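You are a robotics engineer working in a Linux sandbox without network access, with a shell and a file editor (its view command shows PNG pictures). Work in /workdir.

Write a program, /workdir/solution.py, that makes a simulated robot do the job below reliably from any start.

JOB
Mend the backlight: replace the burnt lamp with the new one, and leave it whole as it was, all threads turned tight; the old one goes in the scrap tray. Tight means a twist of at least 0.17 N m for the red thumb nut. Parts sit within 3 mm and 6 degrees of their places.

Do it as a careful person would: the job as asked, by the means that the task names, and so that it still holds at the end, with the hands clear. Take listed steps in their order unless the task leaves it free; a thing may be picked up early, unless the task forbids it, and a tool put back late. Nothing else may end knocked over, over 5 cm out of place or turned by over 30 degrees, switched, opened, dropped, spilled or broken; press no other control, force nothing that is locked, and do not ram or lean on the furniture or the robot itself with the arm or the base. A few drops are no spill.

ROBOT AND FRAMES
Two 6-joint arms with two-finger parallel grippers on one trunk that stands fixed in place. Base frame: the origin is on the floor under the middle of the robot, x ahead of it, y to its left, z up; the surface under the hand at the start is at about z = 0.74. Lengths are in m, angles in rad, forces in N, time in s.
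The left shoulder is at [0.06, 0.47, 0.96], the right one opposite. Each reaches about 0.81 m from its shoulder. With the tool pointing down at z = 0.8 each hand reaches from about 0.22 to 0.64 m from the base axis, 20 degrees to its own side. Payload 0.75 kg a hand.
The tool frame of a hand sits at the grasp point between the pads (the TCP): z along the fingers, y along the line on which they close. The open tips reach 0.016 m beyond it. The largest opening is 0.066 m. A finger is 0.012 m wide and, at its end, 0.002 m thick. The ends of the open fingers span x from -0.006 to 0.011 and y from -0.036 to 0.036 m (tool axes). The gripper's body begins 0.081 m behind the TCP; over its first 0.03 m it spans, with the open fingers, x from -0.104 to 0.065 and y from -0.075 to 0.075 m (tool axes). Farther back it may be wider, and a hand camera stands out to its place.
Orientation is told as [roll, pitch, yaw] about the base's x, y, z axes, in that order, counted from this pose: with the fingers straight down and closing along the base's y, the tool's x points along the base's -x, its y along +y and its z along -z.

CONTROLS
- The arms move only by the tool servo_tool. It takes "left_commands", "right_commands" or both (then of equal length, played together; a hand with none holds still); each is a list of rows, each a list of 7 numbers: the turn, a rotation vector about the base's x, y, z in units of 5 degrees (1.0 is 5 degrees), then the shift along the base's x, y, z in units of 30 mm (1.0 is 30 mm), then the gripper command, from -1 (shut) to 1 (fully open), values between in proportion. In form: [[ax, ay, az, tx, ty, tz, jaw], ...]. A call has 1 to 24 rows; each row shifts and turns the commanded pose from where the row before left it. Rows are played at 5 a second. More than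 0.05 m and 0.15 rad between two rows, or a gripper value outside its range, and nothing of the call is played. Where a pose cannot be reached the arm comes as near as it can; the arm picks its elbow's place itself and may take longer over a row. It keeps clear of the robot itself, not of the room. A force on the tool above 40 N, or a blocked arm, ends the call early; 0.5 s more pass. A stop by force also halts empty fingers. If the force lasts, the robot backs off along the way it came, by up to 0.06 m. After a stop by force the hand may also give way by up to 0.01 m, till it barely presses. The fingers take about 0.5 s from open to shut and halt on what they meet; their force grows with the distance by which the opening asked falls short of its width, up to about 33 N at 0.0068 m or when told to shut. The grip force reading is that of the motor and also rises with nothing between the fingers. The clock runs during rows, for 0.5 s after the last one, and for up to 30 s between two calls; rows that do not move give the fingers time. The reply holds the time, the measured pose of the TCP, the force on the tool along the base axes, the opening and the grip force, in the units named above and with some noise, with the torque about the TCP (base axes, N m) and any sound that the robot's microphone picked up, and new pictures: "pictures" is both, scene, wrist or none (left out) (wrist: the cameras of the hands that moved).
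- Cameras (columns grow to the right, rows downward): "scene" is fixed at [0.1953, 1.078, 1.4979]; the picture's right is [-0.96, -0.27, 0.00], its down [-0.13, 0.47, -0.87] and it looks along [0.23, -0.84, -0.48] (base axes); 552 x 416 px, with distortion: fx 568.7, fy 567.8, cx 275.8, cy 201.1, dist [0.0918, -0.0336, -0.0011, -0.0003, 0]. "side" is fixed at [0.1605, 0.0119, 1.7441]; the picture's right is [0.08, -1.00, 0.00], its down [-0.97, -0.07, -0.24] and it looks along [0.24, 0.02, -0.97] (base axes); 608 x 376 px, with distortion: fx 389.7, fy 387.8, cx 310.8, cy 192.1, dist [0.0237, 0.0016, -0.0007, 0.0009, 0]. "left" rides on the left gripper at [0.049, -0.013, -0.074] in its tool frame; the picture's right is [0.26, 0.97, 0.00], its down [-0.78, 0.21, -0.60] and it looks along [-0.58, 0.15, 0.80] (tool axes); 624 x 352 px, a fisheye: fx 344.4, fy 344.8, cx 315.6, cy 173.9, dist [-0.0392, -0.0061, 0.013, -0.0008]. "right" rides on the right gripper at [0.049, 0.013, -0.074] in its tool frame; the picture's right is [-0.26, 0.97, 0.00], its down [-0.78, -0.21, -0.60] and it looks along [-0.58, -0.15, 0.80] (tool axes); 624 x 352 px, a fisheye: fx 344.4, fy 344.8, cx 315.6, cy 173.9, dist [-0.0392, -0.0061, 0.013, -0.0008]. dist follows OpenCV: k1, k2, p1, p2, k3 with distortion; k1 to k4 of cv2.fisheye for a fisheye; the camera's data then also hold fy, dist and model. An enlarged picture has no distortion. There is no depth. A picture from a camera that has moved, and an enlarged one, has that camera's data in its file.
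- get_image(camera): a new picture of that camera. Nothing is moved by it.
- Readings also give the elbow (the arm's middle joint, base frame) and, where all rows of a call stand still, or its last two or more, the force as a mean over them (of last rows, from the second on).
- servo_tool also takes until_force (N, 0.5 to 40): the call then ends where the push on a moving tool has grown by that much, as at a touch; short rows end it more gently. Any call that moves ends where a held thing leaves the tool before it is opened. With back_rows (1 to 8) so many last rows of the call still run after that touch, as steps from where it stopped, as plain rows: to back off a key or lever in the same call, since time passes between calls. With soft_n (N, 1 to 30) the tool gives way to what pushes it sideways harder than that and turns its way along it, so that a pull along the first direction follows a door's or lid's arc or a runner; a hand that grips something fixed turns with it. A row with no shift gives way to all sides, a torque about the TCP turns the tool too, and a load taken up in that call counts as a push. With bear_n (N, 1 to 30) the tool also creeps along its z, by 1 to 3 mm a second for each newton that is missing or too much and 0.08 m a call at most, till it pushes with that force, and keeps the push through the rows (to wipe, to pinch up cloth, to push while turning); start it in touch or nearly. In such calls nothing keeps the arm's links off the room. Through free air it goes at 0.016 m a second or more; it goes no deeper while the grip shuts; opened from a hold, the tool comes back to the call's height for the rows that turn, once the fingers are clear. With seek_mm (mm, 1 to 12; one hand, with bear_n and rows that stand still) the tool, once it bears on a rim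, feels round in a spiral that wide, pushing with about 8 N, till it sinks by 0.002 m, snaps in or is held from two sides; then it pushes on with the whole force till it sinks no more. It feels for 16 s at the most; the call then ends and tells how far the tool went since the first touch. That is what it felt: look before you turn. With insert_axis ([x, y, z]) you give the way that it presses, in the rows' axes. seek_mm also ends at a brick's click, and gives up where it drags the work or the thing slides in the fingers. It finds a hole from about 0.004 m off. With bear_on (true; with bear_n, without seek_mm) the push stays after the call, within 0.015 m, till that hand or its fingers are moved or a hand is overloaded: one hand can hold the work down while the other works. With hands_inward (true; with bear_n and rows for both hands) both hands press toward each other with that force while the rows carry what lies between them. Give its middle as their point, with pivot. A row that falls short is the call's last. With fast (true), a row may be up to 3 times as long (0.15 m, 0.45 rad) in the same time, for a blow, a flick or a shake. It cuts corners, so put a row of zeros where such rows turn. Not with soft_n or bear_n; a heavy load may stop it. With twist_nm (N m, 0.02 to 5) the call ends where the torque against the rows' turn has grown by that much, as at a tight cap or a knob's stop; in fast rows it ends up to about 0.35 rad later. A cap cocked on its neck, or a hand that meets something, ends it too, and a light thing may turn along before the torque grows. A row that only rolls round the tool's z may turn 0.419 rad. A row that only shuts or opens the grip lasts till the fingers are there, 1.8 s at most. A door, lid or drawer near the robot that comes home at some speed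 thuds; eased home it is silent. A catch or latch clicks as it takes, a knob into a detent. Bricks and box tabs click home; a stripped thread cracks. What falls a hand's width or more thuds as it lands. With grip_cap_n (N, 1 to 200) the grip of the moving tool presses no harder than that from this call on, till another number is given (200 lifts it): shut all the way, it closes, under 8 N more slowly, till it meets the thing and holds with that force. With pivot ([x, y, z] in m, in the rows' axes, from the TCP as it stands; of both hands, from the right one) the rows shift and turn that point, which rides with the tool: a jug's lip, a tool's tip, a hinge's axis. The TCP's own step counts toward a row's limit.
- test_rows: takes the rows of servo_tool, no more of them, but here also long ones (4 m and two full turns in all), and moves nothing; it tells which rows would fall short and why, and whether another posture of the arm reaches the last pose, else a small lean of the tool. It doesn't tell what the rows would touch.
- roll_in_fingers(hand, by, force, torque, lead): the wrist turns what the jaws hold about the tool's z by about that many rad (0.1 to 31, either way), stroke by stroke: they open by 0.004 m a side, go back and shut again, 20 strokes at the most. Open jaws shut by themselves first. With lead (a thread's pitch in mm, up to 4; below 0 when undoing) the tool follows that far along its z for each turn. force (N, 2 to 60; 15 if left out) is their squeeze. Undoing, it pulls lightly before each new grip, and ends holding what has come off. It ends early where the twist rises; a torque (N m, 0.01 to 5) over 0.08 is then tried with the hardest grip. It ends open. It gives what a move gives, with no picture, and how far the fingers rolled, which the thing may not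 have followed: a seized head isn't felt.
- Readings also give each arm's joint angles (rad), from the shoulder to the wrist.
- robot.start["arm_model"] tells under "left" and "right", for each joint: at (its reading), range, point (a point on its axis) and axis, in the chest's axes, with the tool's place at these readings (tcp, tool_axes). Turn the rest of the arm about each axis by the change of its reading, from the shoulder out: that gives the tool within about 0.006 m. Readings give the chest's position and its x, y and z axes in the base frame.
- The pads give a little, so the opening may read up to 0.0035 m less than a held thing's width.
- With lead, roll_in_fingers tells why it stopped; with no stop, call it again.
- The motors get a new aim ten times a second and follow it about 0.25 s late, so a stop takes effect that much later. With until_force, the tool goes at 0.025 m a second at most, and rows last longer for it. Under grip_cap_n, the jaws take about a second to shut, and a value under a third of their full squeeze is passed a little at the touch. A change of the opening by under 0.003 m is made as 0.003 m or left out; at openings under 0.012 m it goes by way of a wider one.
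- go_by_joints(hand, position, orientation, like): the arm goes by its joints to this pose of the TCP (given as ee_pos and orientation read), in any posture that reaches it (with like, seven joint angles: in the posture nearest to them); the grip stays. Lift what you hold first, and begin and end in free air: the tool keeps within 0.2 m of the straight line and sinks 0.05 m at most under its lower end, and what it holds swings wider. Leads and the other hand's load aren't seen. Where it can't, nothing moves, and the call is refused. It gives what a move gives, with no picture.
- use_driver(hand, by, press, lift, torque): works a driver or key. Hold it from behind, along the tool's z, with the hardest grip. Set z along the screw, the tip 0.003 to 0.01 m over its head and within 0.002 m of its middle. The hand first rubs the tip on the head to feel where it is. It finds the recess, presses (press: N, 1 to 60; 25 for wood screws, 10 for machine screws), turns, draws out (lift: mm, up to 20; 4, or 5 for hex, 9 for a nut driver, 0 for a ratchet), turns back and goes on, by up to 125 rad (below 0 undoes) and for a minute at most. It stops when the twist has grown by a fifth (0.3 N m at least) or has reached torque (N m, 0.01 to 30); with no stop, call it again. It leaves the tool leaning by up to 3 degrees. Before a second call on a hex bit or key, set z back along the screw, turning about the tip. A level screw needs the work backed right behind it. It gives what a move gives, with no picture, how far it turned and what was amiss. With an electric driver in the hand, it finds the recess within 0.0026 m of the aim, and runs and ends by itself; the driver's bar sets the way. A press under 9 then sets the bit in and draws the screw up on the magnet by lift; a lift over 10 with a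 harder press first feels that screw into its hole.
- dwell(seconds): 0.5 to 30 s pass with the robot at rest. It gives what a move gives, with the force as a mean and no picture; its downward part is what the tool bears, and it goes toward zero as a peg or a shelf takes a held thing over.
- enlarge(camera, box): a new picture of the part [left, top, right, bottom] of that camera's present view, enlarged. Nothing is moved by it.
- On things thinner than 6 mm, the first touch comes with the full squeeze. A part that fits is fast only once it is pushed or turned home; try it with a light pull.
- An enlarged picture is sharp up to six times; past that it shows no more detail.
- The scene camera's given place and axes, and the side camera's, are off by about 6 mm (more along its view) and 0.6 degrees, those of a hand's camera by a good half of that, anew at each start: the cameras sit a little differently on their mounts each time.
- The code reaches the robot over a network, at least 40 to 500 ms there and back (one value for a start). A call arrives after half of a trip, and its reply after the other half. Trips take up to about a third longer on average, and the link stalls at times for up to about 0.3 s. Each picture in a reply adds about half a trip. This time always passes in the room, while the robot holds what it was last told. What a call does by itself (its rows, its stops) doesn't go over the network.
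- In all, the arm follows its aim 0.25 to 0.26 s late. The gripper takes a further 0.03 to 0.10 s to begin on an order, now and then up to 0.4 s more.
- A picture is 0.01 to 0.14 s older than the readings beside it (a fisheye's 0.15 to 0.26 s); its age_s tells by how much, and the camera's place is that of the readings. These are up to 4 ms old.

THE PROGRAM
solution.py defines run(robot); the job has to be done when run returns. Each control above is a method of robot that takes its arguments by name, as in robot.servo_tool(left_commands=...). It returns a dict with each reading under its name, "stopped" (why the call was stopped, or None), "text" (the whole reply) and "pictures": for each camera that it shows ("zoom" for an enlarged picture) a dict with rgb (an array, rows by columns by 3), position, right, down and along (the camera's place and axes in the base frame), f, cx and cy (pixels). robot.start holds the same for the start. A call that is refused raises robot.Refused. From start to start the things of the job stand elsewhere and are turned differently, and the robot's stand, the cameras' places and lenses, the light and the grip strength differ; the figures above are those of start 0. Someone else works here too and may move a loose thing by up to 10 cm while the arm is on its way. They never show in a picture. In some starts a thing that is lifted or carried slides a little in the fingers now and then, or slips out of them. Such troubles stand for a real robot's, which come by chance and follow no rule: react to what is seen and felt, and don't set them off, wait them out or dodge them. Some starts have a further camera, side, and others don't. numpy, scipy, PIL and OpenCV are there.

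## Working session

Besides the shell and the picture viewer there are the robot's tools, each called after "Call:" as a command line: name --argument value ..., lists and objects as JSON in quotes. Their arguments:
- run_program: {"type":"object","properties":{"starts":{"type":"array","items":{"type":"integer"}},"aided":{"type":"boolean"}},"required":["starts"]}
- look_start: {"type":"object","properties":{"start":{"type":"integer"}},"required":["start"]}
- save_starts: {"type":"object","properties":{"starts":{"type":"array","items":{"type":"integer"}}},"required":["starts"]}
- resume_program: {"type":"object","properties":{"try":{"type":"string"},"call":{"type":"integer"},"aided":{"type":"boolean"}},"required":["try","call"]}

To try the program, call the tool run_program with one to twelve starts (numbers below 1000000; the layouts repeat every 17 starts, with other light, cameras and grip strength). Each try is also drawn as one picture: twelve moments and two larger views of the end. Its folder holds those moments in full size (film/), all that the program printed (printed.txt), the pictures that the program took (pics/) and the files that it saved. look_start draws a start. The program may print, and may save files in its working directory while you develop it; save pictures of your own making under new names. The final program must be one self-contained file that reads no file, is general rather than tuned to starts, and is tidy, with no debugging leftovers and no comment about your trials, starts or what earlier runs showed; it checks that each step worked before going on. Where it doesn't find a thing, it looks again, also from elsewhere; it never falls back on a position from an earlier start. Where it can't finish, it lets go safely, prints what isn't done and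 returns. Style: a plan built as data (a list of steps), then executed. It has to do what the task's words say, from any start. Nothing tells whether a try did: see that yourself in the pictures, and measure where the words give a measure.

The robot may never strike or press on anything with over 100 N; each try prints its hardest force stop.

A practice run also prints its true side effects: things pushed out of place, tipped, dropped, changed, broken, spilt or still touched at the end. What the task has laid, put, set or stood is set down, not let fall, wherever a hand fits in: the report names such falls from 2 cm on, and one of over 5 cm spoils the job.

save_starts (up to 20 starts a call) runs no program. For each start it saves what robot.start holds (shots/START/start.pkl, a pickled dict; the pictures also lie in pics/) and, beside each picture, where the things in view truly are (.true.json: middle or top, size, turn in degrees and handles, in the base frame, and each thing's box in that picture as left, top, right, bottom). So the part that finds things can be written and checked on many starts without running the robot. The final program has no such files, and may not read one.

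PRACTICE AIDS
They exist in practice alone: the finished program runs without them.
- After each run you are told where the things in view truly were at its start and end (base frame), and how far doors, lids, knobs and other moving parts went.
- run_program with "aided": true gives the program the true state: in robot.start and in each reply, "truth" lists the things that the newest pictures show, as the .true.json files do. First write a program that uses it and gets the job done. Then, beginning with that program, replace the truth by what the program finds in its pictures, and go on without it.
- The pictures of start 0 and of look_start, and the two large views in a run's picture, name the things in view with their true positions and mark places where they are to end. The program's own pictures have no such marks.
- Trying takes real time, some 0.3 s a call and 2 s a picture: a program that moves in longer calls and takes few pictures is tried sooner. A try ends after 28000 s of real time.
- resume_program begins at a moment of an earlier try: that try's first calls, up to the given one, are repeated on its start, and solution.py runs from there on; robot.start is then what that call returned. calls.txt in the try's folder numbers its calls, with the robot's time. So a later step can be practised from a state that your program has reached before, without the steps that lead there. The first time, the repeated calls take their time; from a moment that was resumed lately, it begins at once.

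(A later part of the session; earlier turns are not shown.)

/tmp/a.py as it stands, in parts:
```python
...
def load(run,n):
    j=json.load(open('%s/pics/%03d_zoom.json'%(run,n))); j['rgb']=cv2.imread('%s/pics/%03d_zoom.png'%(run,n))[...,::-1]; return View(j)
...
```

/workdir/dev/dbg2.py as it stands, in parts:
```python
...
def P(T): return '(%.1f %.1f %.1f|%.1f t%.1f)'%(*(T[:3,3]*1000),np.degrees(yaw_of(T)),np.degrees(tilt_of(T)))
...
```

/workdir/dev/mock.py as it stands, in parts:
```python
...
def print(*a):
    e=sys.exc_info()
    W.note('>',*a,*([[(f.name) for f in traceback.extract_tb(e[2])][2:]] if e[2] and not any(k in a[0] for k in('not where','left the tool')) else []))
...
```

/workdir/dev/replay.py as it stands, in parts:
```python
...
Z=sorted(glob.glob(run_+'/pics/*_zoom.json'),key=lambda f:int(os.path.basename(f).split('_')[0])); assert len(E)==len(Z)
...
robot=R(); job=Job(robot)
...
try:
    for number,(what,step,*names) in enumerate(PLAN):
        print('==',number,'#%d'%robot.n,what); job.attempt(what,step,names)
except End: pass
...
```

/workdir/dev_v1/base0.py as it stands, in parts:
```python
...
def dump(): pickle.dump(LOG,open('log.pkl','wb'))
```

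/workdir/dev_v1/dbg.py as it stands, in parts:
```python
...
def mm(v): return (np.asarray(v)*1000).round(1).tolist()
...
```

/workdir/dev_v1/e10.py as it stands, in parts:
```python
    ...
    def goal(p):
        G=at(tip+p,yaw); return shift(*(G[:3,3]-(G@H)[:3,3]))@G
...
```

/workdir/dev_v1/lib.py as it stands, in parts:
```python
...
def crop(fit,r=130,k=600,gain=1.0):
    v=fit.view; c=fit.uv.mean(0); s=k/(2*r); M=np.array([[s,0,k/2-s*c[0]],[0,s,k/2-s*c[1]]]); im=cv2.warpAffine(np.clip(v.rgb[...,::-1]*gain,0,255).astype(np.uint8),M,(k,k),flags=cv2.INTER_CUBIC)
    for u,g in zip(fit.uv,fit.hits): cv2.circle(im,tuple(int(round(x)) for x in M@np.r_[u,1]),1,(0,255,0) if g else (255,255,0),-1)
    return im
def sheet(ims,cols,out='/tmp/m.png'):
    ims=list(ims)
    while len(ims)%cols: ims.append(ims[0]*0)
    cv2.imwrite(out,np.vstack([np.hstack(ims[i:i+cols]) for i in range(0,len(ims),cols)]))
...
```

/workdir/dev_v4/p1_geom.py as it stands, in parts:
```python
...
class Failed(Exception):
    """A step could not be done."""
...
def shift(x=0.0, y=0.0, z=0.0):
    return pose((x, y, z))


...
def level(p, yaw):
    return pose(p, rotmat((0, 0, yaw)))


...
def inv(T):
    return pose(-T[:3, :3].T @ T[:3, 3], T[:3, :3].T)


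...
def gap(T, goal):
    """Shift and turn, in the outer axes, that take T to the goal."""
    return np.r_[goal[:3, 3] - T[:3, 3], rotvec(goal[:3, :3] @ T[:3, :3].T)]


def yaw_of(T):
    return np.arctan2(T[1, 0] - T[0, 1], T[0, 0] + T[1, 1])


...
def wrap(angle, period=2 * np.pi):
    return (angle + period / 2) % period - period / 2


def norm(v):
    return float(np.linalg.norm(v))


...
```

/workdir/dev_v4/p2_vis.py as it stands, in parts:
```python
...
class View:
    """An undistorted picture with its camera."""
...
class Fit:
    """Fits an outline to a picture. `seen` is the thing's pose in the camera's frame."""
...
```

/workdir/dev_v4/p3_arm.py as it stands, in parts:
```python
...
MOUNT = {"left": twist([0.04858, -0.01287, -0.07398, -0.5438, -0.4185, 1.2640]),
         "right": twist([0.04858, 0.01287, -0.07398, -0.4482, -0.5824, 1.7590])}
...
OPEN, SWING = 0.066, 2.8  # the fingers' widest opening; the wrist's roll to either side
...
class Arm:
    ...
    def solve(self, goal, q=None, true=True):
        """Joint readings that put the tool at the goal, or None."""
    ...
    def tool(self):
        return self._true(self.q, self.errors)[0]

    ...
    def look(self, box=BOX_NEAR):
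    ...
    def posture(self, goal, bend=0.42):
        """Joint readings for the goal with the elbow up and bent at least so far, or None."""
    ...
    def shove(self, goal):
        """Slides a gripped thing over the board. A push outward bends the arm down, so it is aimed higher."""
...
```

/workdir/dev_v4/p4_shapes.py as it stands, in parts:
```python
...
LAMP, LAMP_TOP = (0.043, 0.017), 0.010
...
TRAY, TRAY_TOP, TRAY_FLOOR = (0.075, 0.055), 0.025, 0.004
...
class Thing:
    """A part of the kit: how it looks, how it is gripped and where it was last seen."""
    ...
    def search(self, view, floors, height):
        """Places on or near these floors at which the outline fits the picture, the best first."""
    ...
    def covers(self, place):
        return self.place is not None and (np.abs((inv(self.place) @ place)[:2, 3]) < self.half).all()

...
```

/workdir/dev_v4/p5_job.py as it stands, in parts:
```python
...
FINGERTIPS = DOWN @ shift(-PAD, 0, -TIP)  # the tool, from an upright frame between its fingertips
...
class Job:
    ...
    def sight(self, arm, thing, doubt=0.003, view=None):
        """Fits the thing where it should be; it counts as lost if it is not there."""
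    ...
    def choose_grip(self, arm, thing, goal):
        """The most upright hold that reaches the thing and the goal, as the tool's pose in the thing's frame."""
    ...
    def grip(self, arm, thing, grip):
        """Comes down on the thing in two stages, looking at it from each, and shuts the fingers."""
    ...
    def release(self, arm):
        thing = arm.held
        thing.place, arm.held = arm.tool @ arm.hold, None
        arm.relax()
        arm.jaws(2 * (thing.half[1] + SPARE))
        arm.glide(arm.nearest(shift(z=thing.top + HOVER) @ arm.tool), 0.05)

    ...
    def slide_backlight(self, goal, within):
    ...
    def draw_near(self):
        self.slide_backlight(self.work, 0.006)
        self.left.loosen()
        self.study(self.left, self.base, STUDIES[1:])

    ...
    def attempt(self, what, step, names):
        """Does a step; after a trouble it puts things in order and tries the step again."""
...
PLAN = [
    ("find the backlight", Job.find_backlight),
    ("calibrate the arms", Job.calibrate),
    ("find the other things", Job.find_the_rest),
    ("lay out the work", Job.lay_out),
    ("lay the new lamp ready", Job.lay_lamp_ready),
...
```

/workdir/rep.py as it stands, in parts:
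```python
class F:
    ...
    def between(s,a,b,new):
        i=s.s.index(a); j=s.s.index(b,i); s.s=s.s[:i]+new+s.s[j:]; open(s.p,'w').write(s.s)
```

```bash
cd /workdir && cat > dev/a30.py <<'EOF'
import sys,re
src=open('/workdir/dev/replay.py').read()
src=src[:src.index('try:\n    for number')]
exec(src)
for number,(what,step,*names) in enumerate(PLAN[:4]): job.attempt(what,step,names)
arm=job.left; q0=arm.q.copy(); out=['home '+P(job.home)+' q '+str(dg(q0))]
for f in Z[-7:]:
    j=json.load(open(f)); j['rgb']=cv2.imread(f[:-4]+'png')[...,::-1]
    T=View(j).camera@inv(MOUNT['left']); arm.q=arm.solve(T,arm.posture(T) if arm.posture(T) is not None else arm.q,False); arm.still=True; arm.width=OPEN
    robot.enlarge=lambda **k: dict(pictures=dict(zoom=j))
    v=arm.look(); guess=job.home.copy(); t=arm.tool@inv(shift(z=0)@FINGERTIPS); guess[:2,3]=t[:2,3]
    fit=job.base.fit(v,job.base.fit(v,guess,0.008).place,0.002)
    out.append('  %s miss %s yaw %.1f share %.2f  dq %s'%(os.path.basename(f)[:4],mm((fit.place-job.home)[:3,3]),np.degrees(wrap(yaw_of(fit.place)-yaw_of(job.home),np.pi)),fit.share,np.degrees(arm.q-q0).round(1).tolist()))
say(start,'\n'.join(out[:1]+out[-4:]))
EOF
for r in 058_start44 058_start45 058_start46 058_start47 060_start48 060_start49 060_start50 060_start51 060_start52 060_start55; do python3 dev/a30.py runs/$r ${r#*start} 2000 4 2>&1 | tail -6; done
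```

```text
44 home (425.8 43.9 748.4|-88.0 t0.0) q [49.37, 49.83, 40.73, 0.42, 89.77, -39.12]
  1001 miss [-1.0, 4.1, -0.2] yaw 0.7 share 1.00  dq [-0.1, -2.0, 4.7, -0.7, -2.1, 0.9]
  1004 miss [-1.1, 4.2, -0.2] yaw 0.7 share 1.00  dq [-0.3, -1.9, 4.5, -0.1, -1.9, 0.6]
  1008 miss [-1.1, 3.3, -0.5] yaw 0.6 share 0.99  dq [-0.2, 1.3, 10.3, -0.2, -11.0, 1.3]
  1026 miss [-0.6, 1.1, 0.1] yaw 0.1 share 1.00  dq [0.1, 0.9, -1.0, -0.7, 2.0, 0.5]
45 home (468.4 137.8 748.2|-88.0 t0.0) q [37.79, 39.45, 60.44, 2.8, 80.76, -51.34]
  981_ miss [-1.6, 1.3, -0.0] yaw -0.1 share 1.00  dq [-0.1, 1.3, -3.0, -0.2, 3.6, 0.4]
  984_ miss [-1.5, 1.2, -0.1] yaw -0.1 share 1.00  dq [-0.2, -0.6, 0.4, 0.0, -0.1, -0.1]
  988_ miss [-1.8, 0.8, -0.0] yaw -0.1 share 0.98  dq [-0.2, 3.0, 6.0, 0.2, -9.2, -0.4]
  1006 miss [1.1, 0.9, 0.2] yaw 0.2 share 1.00  dq [-0.3, 1.3, -3.3, -0.3, 3.2, -0.1]
46 home (470.9 35.7 747.8|-91.7 t0.0) q [43.35, 51.83, 37.97, 9.05, 83.33, -49.65]
  966_ miss [-2.2, -2.9, -0.1] yaw 0.5 share 0.99  dq [-0.2, 0.6, -1.7, 0.4, 1.3, 1.1]
  969_ miss [-1.8, -3.0, 0.1] yaw 0.5 share 0.99  dq [-0.0, -0.2, -0.5, -0.3, 0.2, 1.4]
  973_ miss [-2.6, -2.9, -0.0] yaw 0.6 share 0.97  dq [0.1, 2.2, 8.2, 0.1, -10.3, -0.4]
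  992_ miss [-2.0, -0.1, -0.0] yaw -1.2 share 1.00  dq [-0.3, -1.0, 1.4, 0.4, -0.6, -0.8]
47 home (473.2 136.0 747.9|-90.8 t0.0) q [38.4, 39.06, 60.94, 1.24, 79.81, -53.15]
  917_ miss [1.4, 2.4, 0.2] yaw 1.4 share 1.00  dq [-0.1, 0.3, -0.4, -0.5, 0.5, 0.5]
  920_ miss [1.3, 2.4, 0.3] yaw 1.4 share 1.00  dq [-0.3, -0.6, 0.8, 0.0, -0.8, 1.3]
  924_ miss [1.2, 3.0, -0.0] yaw 1.4 share 0.99  dq [-0.4, 2.9, 6.8, 0.1, -10.4, 1.3]
  944_ miss [1.0, 0.1, 0.0] yaw 0.6 share 1.00  dq [-0.1, 0.7, -0.7, -0.3, 0.8, 0.1]
48 home (475.4 31.3 747.6|-89.5 t0.0) q [43.57, 49.9, 41.66, 7.7, 79.77, -47.01]
  1088 miss [-1.6, -1.4, 0.2] yaw 0.5 share 1.00  dq [0.2, -1.5, 1.7, 0.1, -1.8, 0.4]
  1091 miss [-1.4, -1.5, -0.1] yaw 0.5 share 1.00  dq [0.2, 0.2, -0.3, 0.1, -0.1, 1.1]
  1095 miss [-1.5, -1.3, -0.3] yaw 0.5 share 0.99  dq [0.3, 2.4, 7.1, 0.4, -9.8, -0.7]
  1113 miss [-1.6, -1.1, 0.2] yaw 0.3 share 1.00  dq [-0.1, -1.1, 1.6, 0.9, -1.4, -0.2]
49 home (414.3 29.8 748.0|-88.5 t0.0) q [48.6, 47.52, 45.09, 4.58, 86.48, -40.66]
  898_ miss [0.8, 1.0, 0.4] yaw 1.4 share 1.00  dq [0.0, 2.8, -6.1, -0.3, 5.7, 0.9]
  901_ miss [0.7, 1.2, -0.0] yaw 1.4 share 1.00  dq [-0.2, -0.5, 0.4, -0.0, -0.1, 1.3]
  906_ miss [0.4, 0.8, -0.1] yaw 1.3 share 0.99  dq [-0.4, 2.4, 7.6, -0.1, -9.9, 1.3]
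  920_ miss [-0.6, -0.3, 0.5] yaw 0.2 share 1.00  dq [-0.1, 1.7, -3.8, -0.2, 3.2, -0.0]
50 home (471.8 42.6 748.0|-89.8 t0.0) q [41.86, 47.68, 46.42, 12.45, 76.81, -49.83]
  888_ miss [-3.4, -1.2, 0.1] yaw -0.2 share 1.00  dq [0.0, 0.2, -0.8, 0.6, 0.8, -0.4]
  891_ miss [-3.3, -1.5, -0.1] yaw -0.2 share 1.00  dq [0.3, -0.7, 0.1, -0.1, -0.1, 0.3]
  895_ miss [-3.4, -1.9, -0.2] yaw -0.2 share 0.98  dq [0.3, 2.6, 7.1, 0.6, -9.7, -2.5]
  913_ miss [-3.4, 0.5, -0.1] yaw 0.2 share 1.00  dq [0.2, 0.4, -1.2, -0.6, 1.3, 0.3]
far from the record at 64 [7.6, 2.2, 0.2] [-1.91, 3.17, 0.68]
51 home (473.2 132.9 748.0|-86.7 t0.0) q [38.21, 38.7, 61.74, 2.28, 78.24, -49.57]
  840_ miss [-0.3, 2.2, 0.3] yaw 0.7 share 1.00  dq [-0.3, 2.7, -5.3, -0.1, 5.9, 0.6]
  843_ miss [-0.1, 2.0, 0.5] yaw 0.7 share 1.00  dq [-0.3, -0.6, 0.7, 0.0, -0.1, 1.3]
  847_ miss [-0.1, 2.1, -0.1] yaw 0.6 share 0.99  dq [-0.3, 3.5, 5.8, 0.1, -9.1, 0.9]
  862_ miss [-1.0, 0.4, 0.7] yaw 0.2 share 1.00  dq [0.1, 0.7, -1.3, -0.0, 2.2, 0.6]
52 home (421.0 36.1 748.0|-86.7 t0.0) q [49.06, 47.89, 44.42, 2.24, 86.82, -38.48]
  1039 miss [1.5, 2.2, 0.2] yaw 0.6 share 1.00  dq [-0.2, 1.5, -2.8, -0.4, 2.7, -0.0]
  1042 miss [1.4, 2.1, 0.4] yaw 0.6 share 1.00  dq [-0.5, -0.0, -0.4, 0.3, 0.4, 0.7]
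  1046 miss [1.3, 1.7, -0.3] yaw 0.5 share 1.00  dq [-0.4, 2.4, 7.5, 0.3, -9.6, 0.4]
  1066 miss [0.5, 2.5, 0.3] yaw -0.0 share 1.00  dq [-0.3, -0.1, -0.3, 0.0, 0.6, -0.1]
55 home (429.4 147.3 747.4|-91.0 t0.0) q [43.37, 31.33, 75.14, -2.67, 73.67, -47.38]
  863_ miss [-19.2, -61.0, -0.7] yaw -0.1 share 0.29  dq [5.5, 9.6, -3.5, 0.2, -7.4, 207.4]
  897_ miss [-17.5, 10.5, 0.2] yaw -0.2 share 0.92  dq [0.4, -3.8, 6.8, -0.4, -3.1, 0.8]
  901_ miss [-17.1, 11.0, 0.0] yaw -0.2 share 1.00  dq [0.7, 1.3, 10.3, -0.1, -11.4, 0.5]
  916_ miss [-1.5, -0.0, 0.2] yaw 0.1 share 1.00  dq [-0.0, 1.8, -3.5, -0.4, 4.3, 0.4]
```

```bash
cd /workdir && sed -i 's/for f in Z\[-7:\]:/for f in Z[-13:]:/; s/say(start,.*/say(start,"\\n".join(o[:48] for o in out[1:][::-1][::3][::-1]+out[2:3]))/' dev/a30.py && python3 - <<'EOF'
s=open('/workdir/dev/a30.py').read()
s=s[:s.index('say(start')]+'say(start," | ".join(o[7:o.index("share")].replace("miss ","") for o in out[1:][::-1][::3][::-1] if "share 1.00" in o or "share 0.9" in o))\n'
open('/workdir/dev/a30.py','w').write(s)
EOF
for r in 058_start44 058_start45 058_start46 058_start47 060_start48 060_start49 060_start50 060_start51 060_start52 060_start55 054_start40 054_start41 054_start43; do [ -f shots/${r#*start}/start.pkl ] && python3 dev/a30.py runs/$r ${r#*start} 2000 4 2>&1 | tail -1; done
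```

```text
44 [4.6, 1.4, -0.1] yaw 0.3  | [-1.0, 4.1, -0.2] yaw 0.7  | [-0.6, 1.1, 0.1] yaw 0.1 
45 [-0.3, 3.2, 0.2] yaw 1.1  | [-1.6, 1.3, -0.0] yaw -0.1  | [1.1, 0.9, 0.2] yaw 0.2 
46 [-4.0, -3.6, 0.1] yaw 1.1  | [-2.9, -2.7, 0.2] yaw 0.5  | [-2.2, -2.9, -0.1] yaw 0.5  | [-2.0, -0.1, -0.0] yaw -1.2 
47 [1.2, 2.9, 0.1] yaw 1.7  | [1.2, 2.8, 0.2] yaw 1.5  | [1.4, 2.4, 0.2] yaw 1.4  | [1.0, 0.1, 0.0] yaw 0.6 
48 [-1.5, -2.7, 0.2] yaw 0.4  | [-1.3, -2.8, 0.4] yaw 0.2  | [-1.6, -1.4, 0.2] yaw 0.5  | [-1.6, -1.1, 0.2] yaw 0.3 
49 [0.8, 1.0, 0.4] yaw 1.4  | [-0.6, -0.3, 0.5] yaw 0.2 
50 [-2.8, -2.4, -0.1] yaw 0.4  | [-3.3, -1.8, 0.1] yaw -0.0  | [-3.4, -1.2, 0.1] yaw -0.2  | [-3.4, 0.5, -0.1] yaw 0.2 
51 [-0.3, 2.2, 0.3] yaw 0.7  | [-1.0, 0.4, 0.7] yaw 0.2 
52 [4.1, 1.6, 0.1] yaw 1.6  | [1.4, 2.7, 0.4] yaw 0.5  | [1.5, 2.2, 0.2] yaw 0.6  | [0.5, 2.5, 0.3] yaw -0.0 
55 [-1.5, -0.0, 0.2] yaw 0.1 
```

```bash
cd /workdir && cat rep.py && cat > dev/a31.py <<'EOF'
import pickle,glob,numpy as np
for f in sorted(glob.glob('/workdir/runs/0[3-5]*/calls.pkl')):
    try: st,calls=pickle.load(open(f,'rb'))
    except Exception: continue
    free=[];peak=[];seq=[]
    for n,k,r in calls:
        if n!='servo_tool' or 'left_commands' not in k: continue
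        rows=np.array(k['left_commands']); w=r['left_gripper_width']
        shut=0.020<w<0.026 and rows[-1,6]<-0.9
        if shut and np.abs(rows[:,3:6]).max()<0.2 and (rows[:,2].sum()<-0.3 or not rows[:,:6].any()): seq.append((rows[:,2].sum()*5,r['left_ft_torque'][2]))
        elif seq:
            t=[b for a,b in seq if a<0]
            if t and max(b for a,b in seq)>0.25: peak.append([round(b,2) for a,b in seq][-4:])
            elif t: free+=t[:3]
            seq=[]
    if peak: print(f.split('/')[-2],'free med %.2f max %.2f'%(np.median(free),np.percentile(free,90)) if free else '',peak)
EOF
python3 dev/a31.py
```

```text
class F:
    def __init__(s,p): s.p='/workdir/dev/'+p; s.s=open(s.p).read()
    def __call__(s,a,b):
        assert s.s.count(a)==1,(s.s.count(a),a)
        s.s=s.s.replace(a,b); open(s.p,'w').write(s.s)
    def between(s,a,b,new):
        i=s.s.index(a); j=s.s.index(b,i); s.s=s.s[:i]+new+s.s[j:]; open(s.p,'w').write(s.s)
035_start0 free med 0.02 max 0.06 [[0.35, 0.3, 0.27, 0.24], [0.38, 0.33, 0.29, 0.27], [0.33, 0.35, 0.29, 0.29]]
035_start9 free med 0.04 max 0.06 [[0.4, 0.36, 0.24, 0.26], [0.47, 0.36, 0.27, 0.24], [0.45, 0.34, 0.26, 0.24]]
036_start1 free med 0.05 max 0.08 [[0.35, 0.3, 0.26, 0.25], [0.41, 0.33, 0.32, 0.25], [0.35, 0.32, 0.31, 0.26]]
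036_start14 free med 0.00 max 0.08 [[0.46, 0.38, 0.33, 0.28], [0.43, 0.35, 0.25, 0.28], [0.46, 0.3, 0.26, 0.25]]
036_start23 free med 0.02 max 0.07 [[0.39, 0.31, 0.32, 0.21], [0.37, 0.32, 0.27, 0.27], [0.43, 0.41, 0.34, 0.32]]
036_start27 free med 0.03 max 0.06 [[0.35, 0.35, 0.29, 0.24], [0.41, 0.31, 0.29, 0.24], [0.33, 0.35, 0.28, 0.29]]
036_start4 free med 0.04 max 0.08 [[0.37, 0.27, 0.31, 0.24], [0.4, 0.36, 0.24, 0.23], [0.39, 0.33, 0.28, 0.2]]
040_start11 free med 0.02 max 0.07 [[0.31, 0.23, 0.4, 0.3], [0.32, 0.32, 0.38, 0.32]]
040_start13 free med 0.01 max 0.07 [[0.32, 0.24, 0.34, 0.32], [0.36, 0.26, 0.39, 0.33]]
040_start5 free med 0.04 max 0.10 [[0.32, 0.28, 0.36, 0.26], [0.37, 0.29, 0.31, 0.29]]
040_start7 free med 0.00 max 0.06 [[0.32, 0.27, 0.35, 0.27], [0.38, 0.33, 0.36, 0.33]]
040_start8 free med 0.03 max 0.06 [[0.34, 0.28, 0.36, 0.31], [0.37, 0.3, 0.4, 0.34]]
045_start15 free med 0.03 max 0.08 [[0.31, 0.31, 0.33, 0.3], [0.32, 0.22, 0.3, 0.27]]
045_start22 free med 0.02 max 0.05 [[0.31, 0.26, 0.31, 0.28], [0.35, 0.28, 0.38, 0.3]]
045_start24 free med 0.04 max 0.07 [[0.39, 0.3, 0.36, 0.33], [0.31, 0.26, 0.35, 0.27]]
045_start25 free med 0.02 max 0.05 [[0.33, 0.26, 0.32, 0.33], [0.3, 0.24, 0.33, 0.26]]
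045_start26 free med 0.03 max 0.09 [[0.3, 0.26, 0.37, 0.3], [0.32, 0.24, 0.34, 0.29]]
045_start29 free med 0.01 max 0.04 [[0.3, 0.29, 0.31, 0.25], [0.35, 0.28, 0.39, 0.3]]
045_start30 free med 0.03 max 0.05 [[0.34, 0.32, 0.4, 0.34], [0.31, 0.26, 0.34, 0.27]]
047_start28 free med 0.01 max 0.05 [[0.33, 0.24, 0.35, 0.3], [0.34, 0.25, 0.34, 0.33]]
047_start31 free med 0.03 max 0.08 [[0.32, 0.25, 0.39, 0.29], [0.38, 0.28, 0.4, 0.33]]
047_start32 free med 0.02 max 0.04 [[0.35, 0.25, 0.35, 0.3], [0.25, 0.22, 0.36, 0.28]]
047_start33 free med 0.03 max 0.05 [[0.36, 0.26, 0.36, 0.29], [0.33, 0.28, 0.37, 0.35]]
```

```bash
cd /workdir && python3 - <<'EOF'
from rep import F
f=F('p5_job.py')
f('''        self.pile.slides, self.burnt.share = (0.0, 0.01, 0.02, 0.03, 0.04), 0.55
''','''        self.pile.slides, self.burnt.share, self.tray.rough = (0.0, 0.01, 0.02, 0.03, 0.04), 0.55, 0.001
''')
f('''        held = (self.left.held, self.right.held, apart_from)
        return [t for t in self.things if t.place is not None and not (t.mounted or t.lost or t in held)]
''','''        """The things that lie about; a large one that was missed counts where it was last seen."""
        gone = [self.left.held, self.right.held, apart_from] + [t for t in self.things if t.lost and t.seat is not None]
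        return [t for t in self.things if t.place is not None and not (t.mounted or t in gone)]
''')
f.between('    def slide_backlight(','    def draw_near(','''    def slide_backlight(self, goal, within):
        """Slides the base till it is seen at the goal. The arm gives under the push, so it aims a little past it."""
        arm = self.left
        for allowed in [within] * 5 + [2 * within, 0.01]:
            miss = gap(self.base.level(), goal)
            if norm(miss[:2]) < allowed and abs(miss[5]) < 12 * allowed:
                return
            past = miss * 0.8 / max(norm(miss[:2]) / 0.003, abs(miss[5]) / 0.025, 1)
            self.grip(arm, self.base, self.choose_grip(arm, self.base, goal))
            aim = level(np.r_[goal[:2, 3] + past[:2], self.base.place[2, 3]], yaw_of(goal) + past[5])
            arm.shove(aim @ inv(arm.hold))
            self.release(arm)
            self.sight(arm, self.base, 0.004)
        raise Failed("the backlight does not stay where it is put")

''')
f('self.slide_backlight(self.home, 0.002)','self.slide_backlight(self.home, 0.0017)')
EOF
for r in 058_start44 058_start45 058_start46 058_start47 060_start48 060_start49 060_start50 060_start51 060_start52 060_start55; do python3 dev/replay.py runs/$r ${r#*start} 600 9 >/tmp/o.txt 2>&1; echo $r $(grep -c far /tmp/o.txt) $(grep -m1 far /tmp/o.txt | cut -c1-28) "|" $(grep -m1 "== 3" /tmp/rp/log.txt) "|" $(grep -m1 "scrap tray (" /tmp/rp/log.txt); done
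```

```text
058_start44 20 far from the record at 119 [ | == 3 #62 lay out the work |
058_start45 3 far from the record at 421 [ | == 3 #67 lay out the work | #416 sight r scrap tray (519.4 -98.7 747.1|92.1 t0.0) 0.66 40
058_start46 0 | == 3 #64 lay out the work | #418 sight r scrap tray (481.4 -176.6 745.1|48.7 t0.0) 0.98 50
058_start47 17 far from the record at 120 [ | == 3 #61 lay out the work |
060_start48 1 far from the record at 484 [ | == 3 #72 lay out the work | #506 sight r scrap tray (493.9 -187.0 747.8|149.9 t0.0) 1.0 49
060_start49 0 | == 3 #61 lay out the work | #410 sight r scrap tray (464.3 -204.4 747.8|91.4 t0.0) 1.0 51
060_start50 0 | == 3 #72 lay out the work | #385 sight r scrap tray (450.0 -181.5 748.1|52.6 t0.0) 1.0 53
060_start51 1 far from the record at 64 [7 | == 3 #78 lay out the work | #386 sight r scrap tray (531.0 -98.4 746.5|93.6 t0.1) 1.0 39
060_start52 23 far from the record at 182 [ | == 3 #64 lay out the work |
060_start55 0 | == 3 #67 lay out the work | #394 sight r scrap tray (472.9 -88.4 744.9|89.0 t0.0) 0.98 62
```

```bash
cd /workdir && cat > dev/a32.py <<'EOF'
import sys
src=open('/workdir/dev/replay.py').read()
head,tail=src[:src.index('try:\n    for number')],src[src.index('try:\n    for number'):]
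exec(head)
_s0=Job.sight
def s1(s,arm,thing,doubt=0.003,view=None):
    if thing is s.tray:
        pickle.dump((view,thing.place),open('/tmp/tray_%d.pkl'%start,'wb')); raise End
    return _s0(s,arm,thing,doubt,view)
Job.sight=s1
exec(tail)
EOF
for r in 058_start45 058_start46 060_start48 060_start49 060_start50 060_start51 060_start55; do python3 dev/a32.py runs/$r ${r#*start} 600 9 >/dev/null 2>&1; done
cat > dev/a33.py <<'EOF'
exec(open('/workdir/dev/lib.py').read())
import glob
v,place=pickle.load(open('/tmp/tray_45.pkl','rb'))
print('eye',mm((inv(place)@v.camera)[:3,3]),P(place))
_so=Fit._solve
def so(s,t,w,sc,noise=None):
    _so(s,t,w,sc,noise); print('  n',len(w),'scale %.1f'%sc,P(s.view.camera@s.seen),mm(inv(s.seen)[:3,3]))
Fit._solve=so
for rough in (0,0.001):
    t=Thing("scrap tray", tray_outline, yellow, TRAY, TRAY_TOP); t.rough=rough
    f=t.fit(v,place,0.005,0.002); print(f.share)
EOF
python3 dev/a33.py
```

```text
eye [-74.3, 11.1, 158.4] (518.1 -97.6 748.0|92.0 t0.0)
  n 61 scale 30.0 (518.3 -97.0 749.0|93.8 t0.3) [-73.8, 13.0, 157.8]
  n 62 scale 4.0 (519.2 -96.9 747.3|92.3 t0.2) [-75.2, 12.8, 158.9]
  n 39 scale 2.8 (519.5 -98.9 747.3|92.1 t0.0) [-72.9, 12.6, 159.1]
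  n 61 scale 2.0 (519.4 -97.6 747.1|92.1 t0.1) [-74.5, 12.7, 159.1]
  n 61 scale 1.2 (519.4 -96.9 747.2|92.0 t0.1) [-75.0, 12.6, 159.1]
  n 40 scale 1.2 (519.5 -97.8 747.3|92.0 t0.0) [-74.0, 12.6, 159.1]
0.6065573770491803
  n 61 scale 30.0 (518.3 -97.0 749.0|93.8 t0.3) [-73.8, 13.0, 157.8]
  n 62 scale 7.7 (519.2 -96.9 747.2|92.3 t0.1) [-75.1, 12.7, 159.1]
  n 39 scale 6.5 (519.4 -98.8 747.3|92.2 t0.0) [-73.0, 12.6, 159.1]
  n 61 scale 5.7 (519.4 -97.2 747.0|92.1 t0.1) [-74.8, 12.6, 159.2]
  n 62 scale 4.9 (519.4 -97.0 747.0|92.1 t0.1) [-75.1, 12.6, 159.2]
  n 40 scale 4.9 (519.4 -98.6 747.2|92.1 t0.0) [-73.1, 12.6, 159.1]
0.6557377049180327
```

```bash
cd /workdir && python3 - <<'EOF'
from rep import F
f=F('p5_job.py')
f('''        self.pile.slides, self.burnt.share, self.tray.rough = (0.0, 0.01, 0.02, 0.03, 0.04), 0.55, 0.001
''','''        self.pile.slides, self.burnt.share = (0.0, 0.01, 0.02, 0.03, 0.04), 0.55
''')
EOF
for r in 058_start45 058_start46 060_start48 060_start49 060_start50 060_start51 060_start55; do python3 dev/replay.py runs/$r ${r#*start} 700 9 >/tmp/o.txt 2>&1; cp /tmp/rp/log.txt /tmp/old_$r.txt; done
python3 - <<'EOF'
from rep import F
f=F('p2_vis.py')
f('''        self.cues = {}
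''','''        self.cues, self.eye = {}, inv(guess)[:3, 3]
''')
f('''        edges = self.outline(inv(T)[:3, 3])
''','''        if norm(inv(T)[:3, 3] - self.eye) > 0.003:  # not sooner, or an edge right under the eye would come and go
            self.eye = inv(T)[:3, 3]
        edges = self.outline(self.eye)
''')
EOF
python3 dev/a33.py | tail -7
for r in 058_start45 058_start46 060_start48 060_start49 060_start50 060_start51 060_start55; do python3 dev/replay.py runs/$r ${r#*start} 700 9 >/tmp/o.txt 2>&1; cp /tmp/rp/log.txt /tmp/new_$r.txt; done
python3 - <<'EOF'
import re,glob,numpy as np
def load(f):
    d={}
    for l in open(f):
        if re.match(r'\w.*: ',l) and not l.startswith('h'): d['!'+l.strip()[:70]]=None
        m=re.search(r'#(\d+) sight (.) (.*) \((\S+) (\S+) (\S+)\|(\S+) t(\S+)\) (\S+) (\d+)',l)
        if m: d[(int(m[1]),m[3])]=np.array([float(x) for x in m.groups()[3:9]])
        m=re.search(r'#(\d+) in hand (.*) \[(.*)\] \[(.*)\] (\S+) (\d+)',l)
        if m: d[(int(m[1]),'h '+m[2])]=np.r_[eval(m[3]),0,0,float(m[5])]
    return d
for f in sorted(glob.glob('/tmp/old_0*.txt')):
    a,b=load(f),load(f.replace('old','new')); ks=[k for k in a if k in b and a[k] is not None]
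    D=np.array([b[k]-a[k] for k in ks]); D[:,3]=(D[:,3]+90)%180-90
    print(f[-11:-4],len(ks),'rms',np.sqrt((D**2).mean(0)).round(2),'share',D[:,5].min().round(2),D[:,5].max().round(2),[(k,d.round(1).tolist()) for k,d in zip(ks,D) if np.abs(d[:3]).max()>0.55][:5],[k for k in b if b[k] is None][:2])
EOF
```

```text
  n 61 scale 30.0 (518.3 -97.0 749.0|93.8 t0.3) [-73.8, 13.0, 157.8]
  n 62 scale 7.7 (519.2 -96.9 747.2|92.3 t0.1) [-75.1, 12.7, 159.1]
  n 62 scale 6.5 (519.4 -96.9 747.0|92.1 t0.1) [-75.2, 12.6, 159.2]
  n 63 scale 5.7 (519.4 -96.9 747.0|92.1 t0.1) [-75.2, 12.6, 159.3]
  n 63 scale 4.9 (519.4 -96.9 747.0|92.1 t0.1) [-75.2, 12.6, 159.3]
  n 63 scale 4.9 (519.4 -96.9 747.0|92.0 t0.1) [-75.2, 12.5, 159.3]
1.0
start45 37 rms [2.088e+01 8.110e+00 1.240e+00 7.810e+00 2.000e-02 6.000e-02] share -0.05 0.37 [((416, 'scrap tray'), [1.4, 0.6, -0.8, 0.0, 0.1, 0.4]), ((428, 'burnt lamp'), [127.0, 49.3, 7.5, 47.5, 0.0, 0.1])] ["!set the new lamp on its pins: 'NoneType' object has no attribute 'copy", "!set the new lamp on its pins: unsupported operand type(s) for -: 'None"]
start46 86 rms [0.02 0.02 0.03 0.02 0.01 0.  ] share 0.0 0.01 [] []
start48 82 rms [0.06 0.03 0.02 0.02 0.01 0.  ] share -0.02 0.02 [] ['!lay the new lamp ready: the new lamp is not where it was']
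start49 88 rms [0.07 0.04 0.03 0.02 0.02 0.  ] share -0.01 0.01 [] ['!put the near thumb nut on its stud: the thumb nut is not where it was']
start50 82 rms [0.13 0.04 0.05 0.06 0.02 0.  ] share -0.02 0.01 [] []
start51 84 rms [0.09 0.05 0.23 0.02 0.03 0.  ] share -0.01 0.03 [((368, 'burnt lamp'), [0.3, 0.2, 1.3, -0.1, 0.0, 0.0]), ((372, 'burnt lamp'), [0.2, 0.3, 1.2, -0.1, 0.0, 0.0]), ((386, 'scrap tray'), [0.2, -0.2, 0.8, 0.0, -0.1, 0.0]), ((395, 'burnt lamp'), [0.1, -0.1, 0.7, 0.0, 0.0, 0.0])] []
start55 80 rms [0.03 0.02 0.02 0.   0.01 0.  ] share -0.02 0.01 [] []
```

```bash
cd /workdir && for v in old new; do grep -E "#(3[4-9][0-9]) " /tmp/${v}_060_start51.txt | cut -c1-110; echo; done; for v in old new; do grep -hE "sight . burnt" /tmp/${v}_*.txt | awk '{print $6,$7,$8,$10,$11}' | tr '\n' ';'; echo; done
```

```text
   #343 sight l backlight (437.6 160.7 748.0|-86.9 t0.0) 0.98 97
   #351 in hand burnt lamp [-0.3, -0.0, -1.1] [-0.07, 0.06, -0.03] 0.88 79 w 0.033
   #356 in hand burnt lamp [-0.1, -0.0, 0.2] [0.01, 0.13, -0.04] 1.0 90 w 0.033
   #356 press burnt lamp from [0.7, 0.1, -19.1] to [0.5, 0.4, -0.0] [0.01, -0.01, 0.05] F [0, 0, 0]
   #362 sight l burnt lamp (358.8 -23.6 747.5|-0.0 t0.0) 1.0 110
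   #368 sight r burnt lamp (360.0 -22.5 748.8|0.0 t0.1) 1.0 110
   #372 sight r burnt lamp (359.7 -21.3 748.9|0.1 t0.1) 1.0 110
   #382 in hand burnt lamp [-0.5, -0.0, -0.2] [-0.15, 0.93, -0.04] 1.0 93 w 0.033
   #386 in hand burnt lamp [-0.3, -0.0, 0.2] [-0.09, 0.23, 0.03] 0.95 88 w 0.033
   #386 sight r scrap tray (530.2 -98.3 744.2|93.5 t0.1) 0.98 59
   #389 in hand burnt lamp [0.3, 0.0, -0.2] [-0.08, -0.49, -0.01] 0.92 86 w 0.033
   #389 press burnt lamp from [-0.6, 0.9, -12.6] to [0.1, -0.1, 0.2] [-0.01, -0.04, 0.01] F [0, 0, 0]
   #395 sight r burnt lamp (531.6 -98.4 751.1|93.3 t0.1) 0.94 103
== 10 #395 set the new lamp on its pins

   #343 sight l backlight (437.6 160.7 748.0|-86.9 t0.0) 0.98 97
   #351 in hand burnt lamp [-0.3, -0.0, -1.1] [-0.07, 0.06, -0.03] 0.88 79 w 0.033
   #356 in hand burnt lamp [-0.1, -0.0, 0.2] [0.01, 0.13, -0.03] 1.0 90 w 0.033
   #356 press burnt lamp from [0.7, 0.1, -19.1] to [0.5, 0.4, -0.0] [0.01, -0.01, 0.05] F [0, 0, 0]
   #362 sight l burnt lamp (358.8 -23.6 747.5|-0.0 t0.0) 1.0 110
   #368 sight r burnt lamp (360.3 -22.3 750.1|-0.1 t0.1) 1.0 110
   #372 sight r burnt lamp (359.9 -21.0 750.1|-0.0 t0.1) 1.0 110
   #382 in hand burnt lamp [-0.5, -0.0, -0.2] [-0.14, 0.84, -0.02] 1.0 93 w 0.033
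   #386 in hand burnt lamp [-0.3, -0.0, 0.2] [-0.09, 0.23, 0.03] 0.95 88 w 0.033
   #386 sight r scrap tray (530.4 -98.5 745.0|93.5 t0.0) 0.98 58
   #389 in hand burnt lamp [0.3, 0.0, -0.2] [-0.08, -0.5, -0.01] 0.94 87 w 0.033
   #389 press burnt lamp from [-0.7, 0.8, -13.4] to [0.1, -0.1, 0.2] [-0.01, -0.04, 0.01] F [0, 0, 0]
   #395 sight r burnt lamp (531.7 -98.5 751.8|93.3 t0.1) 0.94 103
== 10 #395 set the new lamp on its pins

(325.0 -33.5 749.0|-89.9 1.0 122;(322.1 -30.3 748.1|-89.8 1.0 110;(322.2 -30.0 747.9|-89.7 1.0 110;(396.0 -129.3 748.0|-135.0 0.41 29;(375.6 -125.9 748.0|-135.1 0.0 0;(300.0 -36.1 747.5|-89.9 1.0 110;(297.2 -34.8 749.8|-89.8 0.99 109;(297.0 -34.6 750.1|-89.8 0.98 108;(485.1 -175.4 751.6|-131.9 0.55 60;(314.9 -47.7 746.1|-90.2 1.0 122;(313.7 -47.4 748.1|-90.2 1.0 110;(313.5 -47.3 747.8|-90.2 0.97 107;(496.0 -186.6 752.2|150.0 0.68 75;(268.8 -69.2 749.0|-89.8 1.0 121;(267.6 -66.4 747.6|-89.8 1.0 110;(267.6 -66.6 747.3|-89.8 1.0 110;(464.0 -203.8 752.1|-88.6 0.86 95;(308.5 -37.4 747.2|-91.0 1.0 110;(308.7 -36.3 747.6|-90.9 1.0 110;(308.7 -36.2 747.7|-90.9 0.98 108;(451.4 -180.7 752.3|-127.6 0.61 67;(358.8 -23.6 747.5|-0.0 1.0 110;(360.0 -22.5 748.8|0.0 1.0 110;(359.7 -21.3 748.9|0.1 1.0 110;(531.6 -98.4 751.1|93.3 0.94 103;(303.2 -23.4 745.2|0.2 1.0 110;(306.7 -27.1 748.7|0.3 1.0 110;(306.1 -26.8 748.9|0.3 0.99 109;(473.8 -85.0 751.9|88.8 0.84 92;
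(325.0 -33.5 749.0|-89.9 1.0 122;(322.1 -30.3 748.1|-89.8 1.0 110;(322.2 -30.0 747.9|-89.7 1.0 110;(523.0 -80.0 755.5|-87.5 0.48 27;(300.0 -36.0 747.7|-89.9 1.0 122;(297.2 -34.8 749.8|-89.9 0.99 109;(297.0 -34.7 750.1|-89.8 0.98 108;(485.1 -175.4 751.6|-131.9 0.55 60;(314.9 -47.7 746.1|-90.2 1.0 122;(313.8 -47.4 748.1|-90.2 1.0 110;(313.5 -47.3 747.8|-90.3 0.97 107;(496.0 -186.7 752.2|150.0 0.68 75;(268.7 -69.2 749.0|-89.8 1.0 121;(267.5 -66.4 747.6|-89.8 1.0 110;(267.5 -66.6 747.3|-89.8 1.0 110;(463.9 -203.8 752.1|-88.6 0.86 95;(308.6 -37.4 747.2|-90.9 1.0 110;(308.7 -36.3 747.6|-90.9 1.0 110;(308.7 -36.2 747.7|-90.9 0.97 107;(451.5 -180.7 752.3|-127.6 0.61 67;(358.8 -23.6 747.5|-0.0 1.0 110;(360.3 -22.3 750.1|-0.1 1.0 110;(359.9 -21.0 750.1|-0.0 1.0 110;(531.7 -98.5 751.8|93.3 0.94 103;(303.2 -23.4 745.2|0.2 1.0 110;(306.7 -27.1 748.7|0.3 1.0 110;(306.1 -26.8 748.9|0.3 0.99 109;(473.8 -85.0 751.9|88.8 0.84 92;
```

```bash
cd /workdir && for f in runs/0[3-5]*/log.txt; do awk '/== 9 /{p=1} /== 10 /{p=0} p&&/sight . burnt/{l=$0} END{if(l)print FILENAME, l}' $f; done | cut -c1-140; cat > dev/a34.py <<'EOF'
import sys
src=open('/workdir/dev/replay.py').read()
head,tail=src[:src.index('try:\n    for number')],src[src.index('try:\n    for number'):]
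exec(head)
_s0=Job.sight
def s1(s,arm,thing,doubt=0.003,view=None):
    view=view or arm.look()
    if thing is s.burnt and s.tray.covers(thing.place):
        pickle.dump((view,thing.place),open('/tmp/burnt_%d.pkl'%start,'wb')); raise End
    return _s0(s,arm,thing,doubt,view)
Job.sight=s1
exec(tail)
EOF
for r in 058_start46 060_start48 060_start49 060_start50 060_start51 060_start55; do python3 dev/a34.py runs/$r ${r#*start} 600 9 >/dev/null 2>&1; done
cat > dev/a35.py <<'EOF'
exec(open('/workdir/dev/lib.py').read())
import glob
ims=[]
for f in sorted(glob.glob('/tmp/burnt_*.pkl')):
    v,place=pickle.load(open(f,'rb'))
    t=Thing("burnt lamp", burnt_outline, brown, LAMP, LAMP_TOP); fit=t.fit(v,place,0.003,0.002); print(f,fit.share); ims.append(crop(fit,200,500))
sheet(ims,3,'/workdir/view/m.png')
EOF
python3 dev/a35.py
```

```text
runs/040_start5/log.txt    #420 sight r burnt lamp (487.5 -173.6 751.8|-83.7 t0.1) 0.75 128
runs/045_start22/log.txt    #398 sight r burnt lamp (488.1 -171.8 751.8|-84.1 t0.0) 0.66 81
runs/045_start24/log.txt    #412 sight r burnt lamp (516.5 -197.0 752.5|-90.9 t0.0) 0.77 94
runs/045_start25/log.txt    #403 sight r burnt lamp (510.1 -210.4 751.4|-91.4 t0.0) 0.69 84
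runs/045_start26/log.txt    #392 sight r burnt lamp (384.1 -161.3 752.1|-69.2 t0.0) 0.77 59
runs/045_start29/log.txt    #416 sight r burnt lamp (485.8 -176.7 751.4|-131.6 t0.0) 0.66 81
runs/045_start30/log.txt    #392 sight r burnt lamp (451.8 -112.4 753.7|-96.5 t0.0) 0.79 87
runs/047_start31/log.txt    #425 sight r burnt lamp (494.3 -186.3 752.2|150.5 t0.0) 0.71 78
runs/047_start33/log.txt    #404 sight r burnt lamp (454.8 -178.1 754.3|-128.0 t0.0) 0.76 84
/tmp/burnt_46.pkl 0.5454545454545454
/tmp/burnt_48.pkl 0.6311475409836066
/tmp/burnt_49.pkl 0.8636363636363636
/tmp/burnt_50.pkl 0.6181818181818182
/tmp/burnt_51.pkl 0.9363636363636364
/tmp/burnt_55.pkl 0.8363636363636363
```

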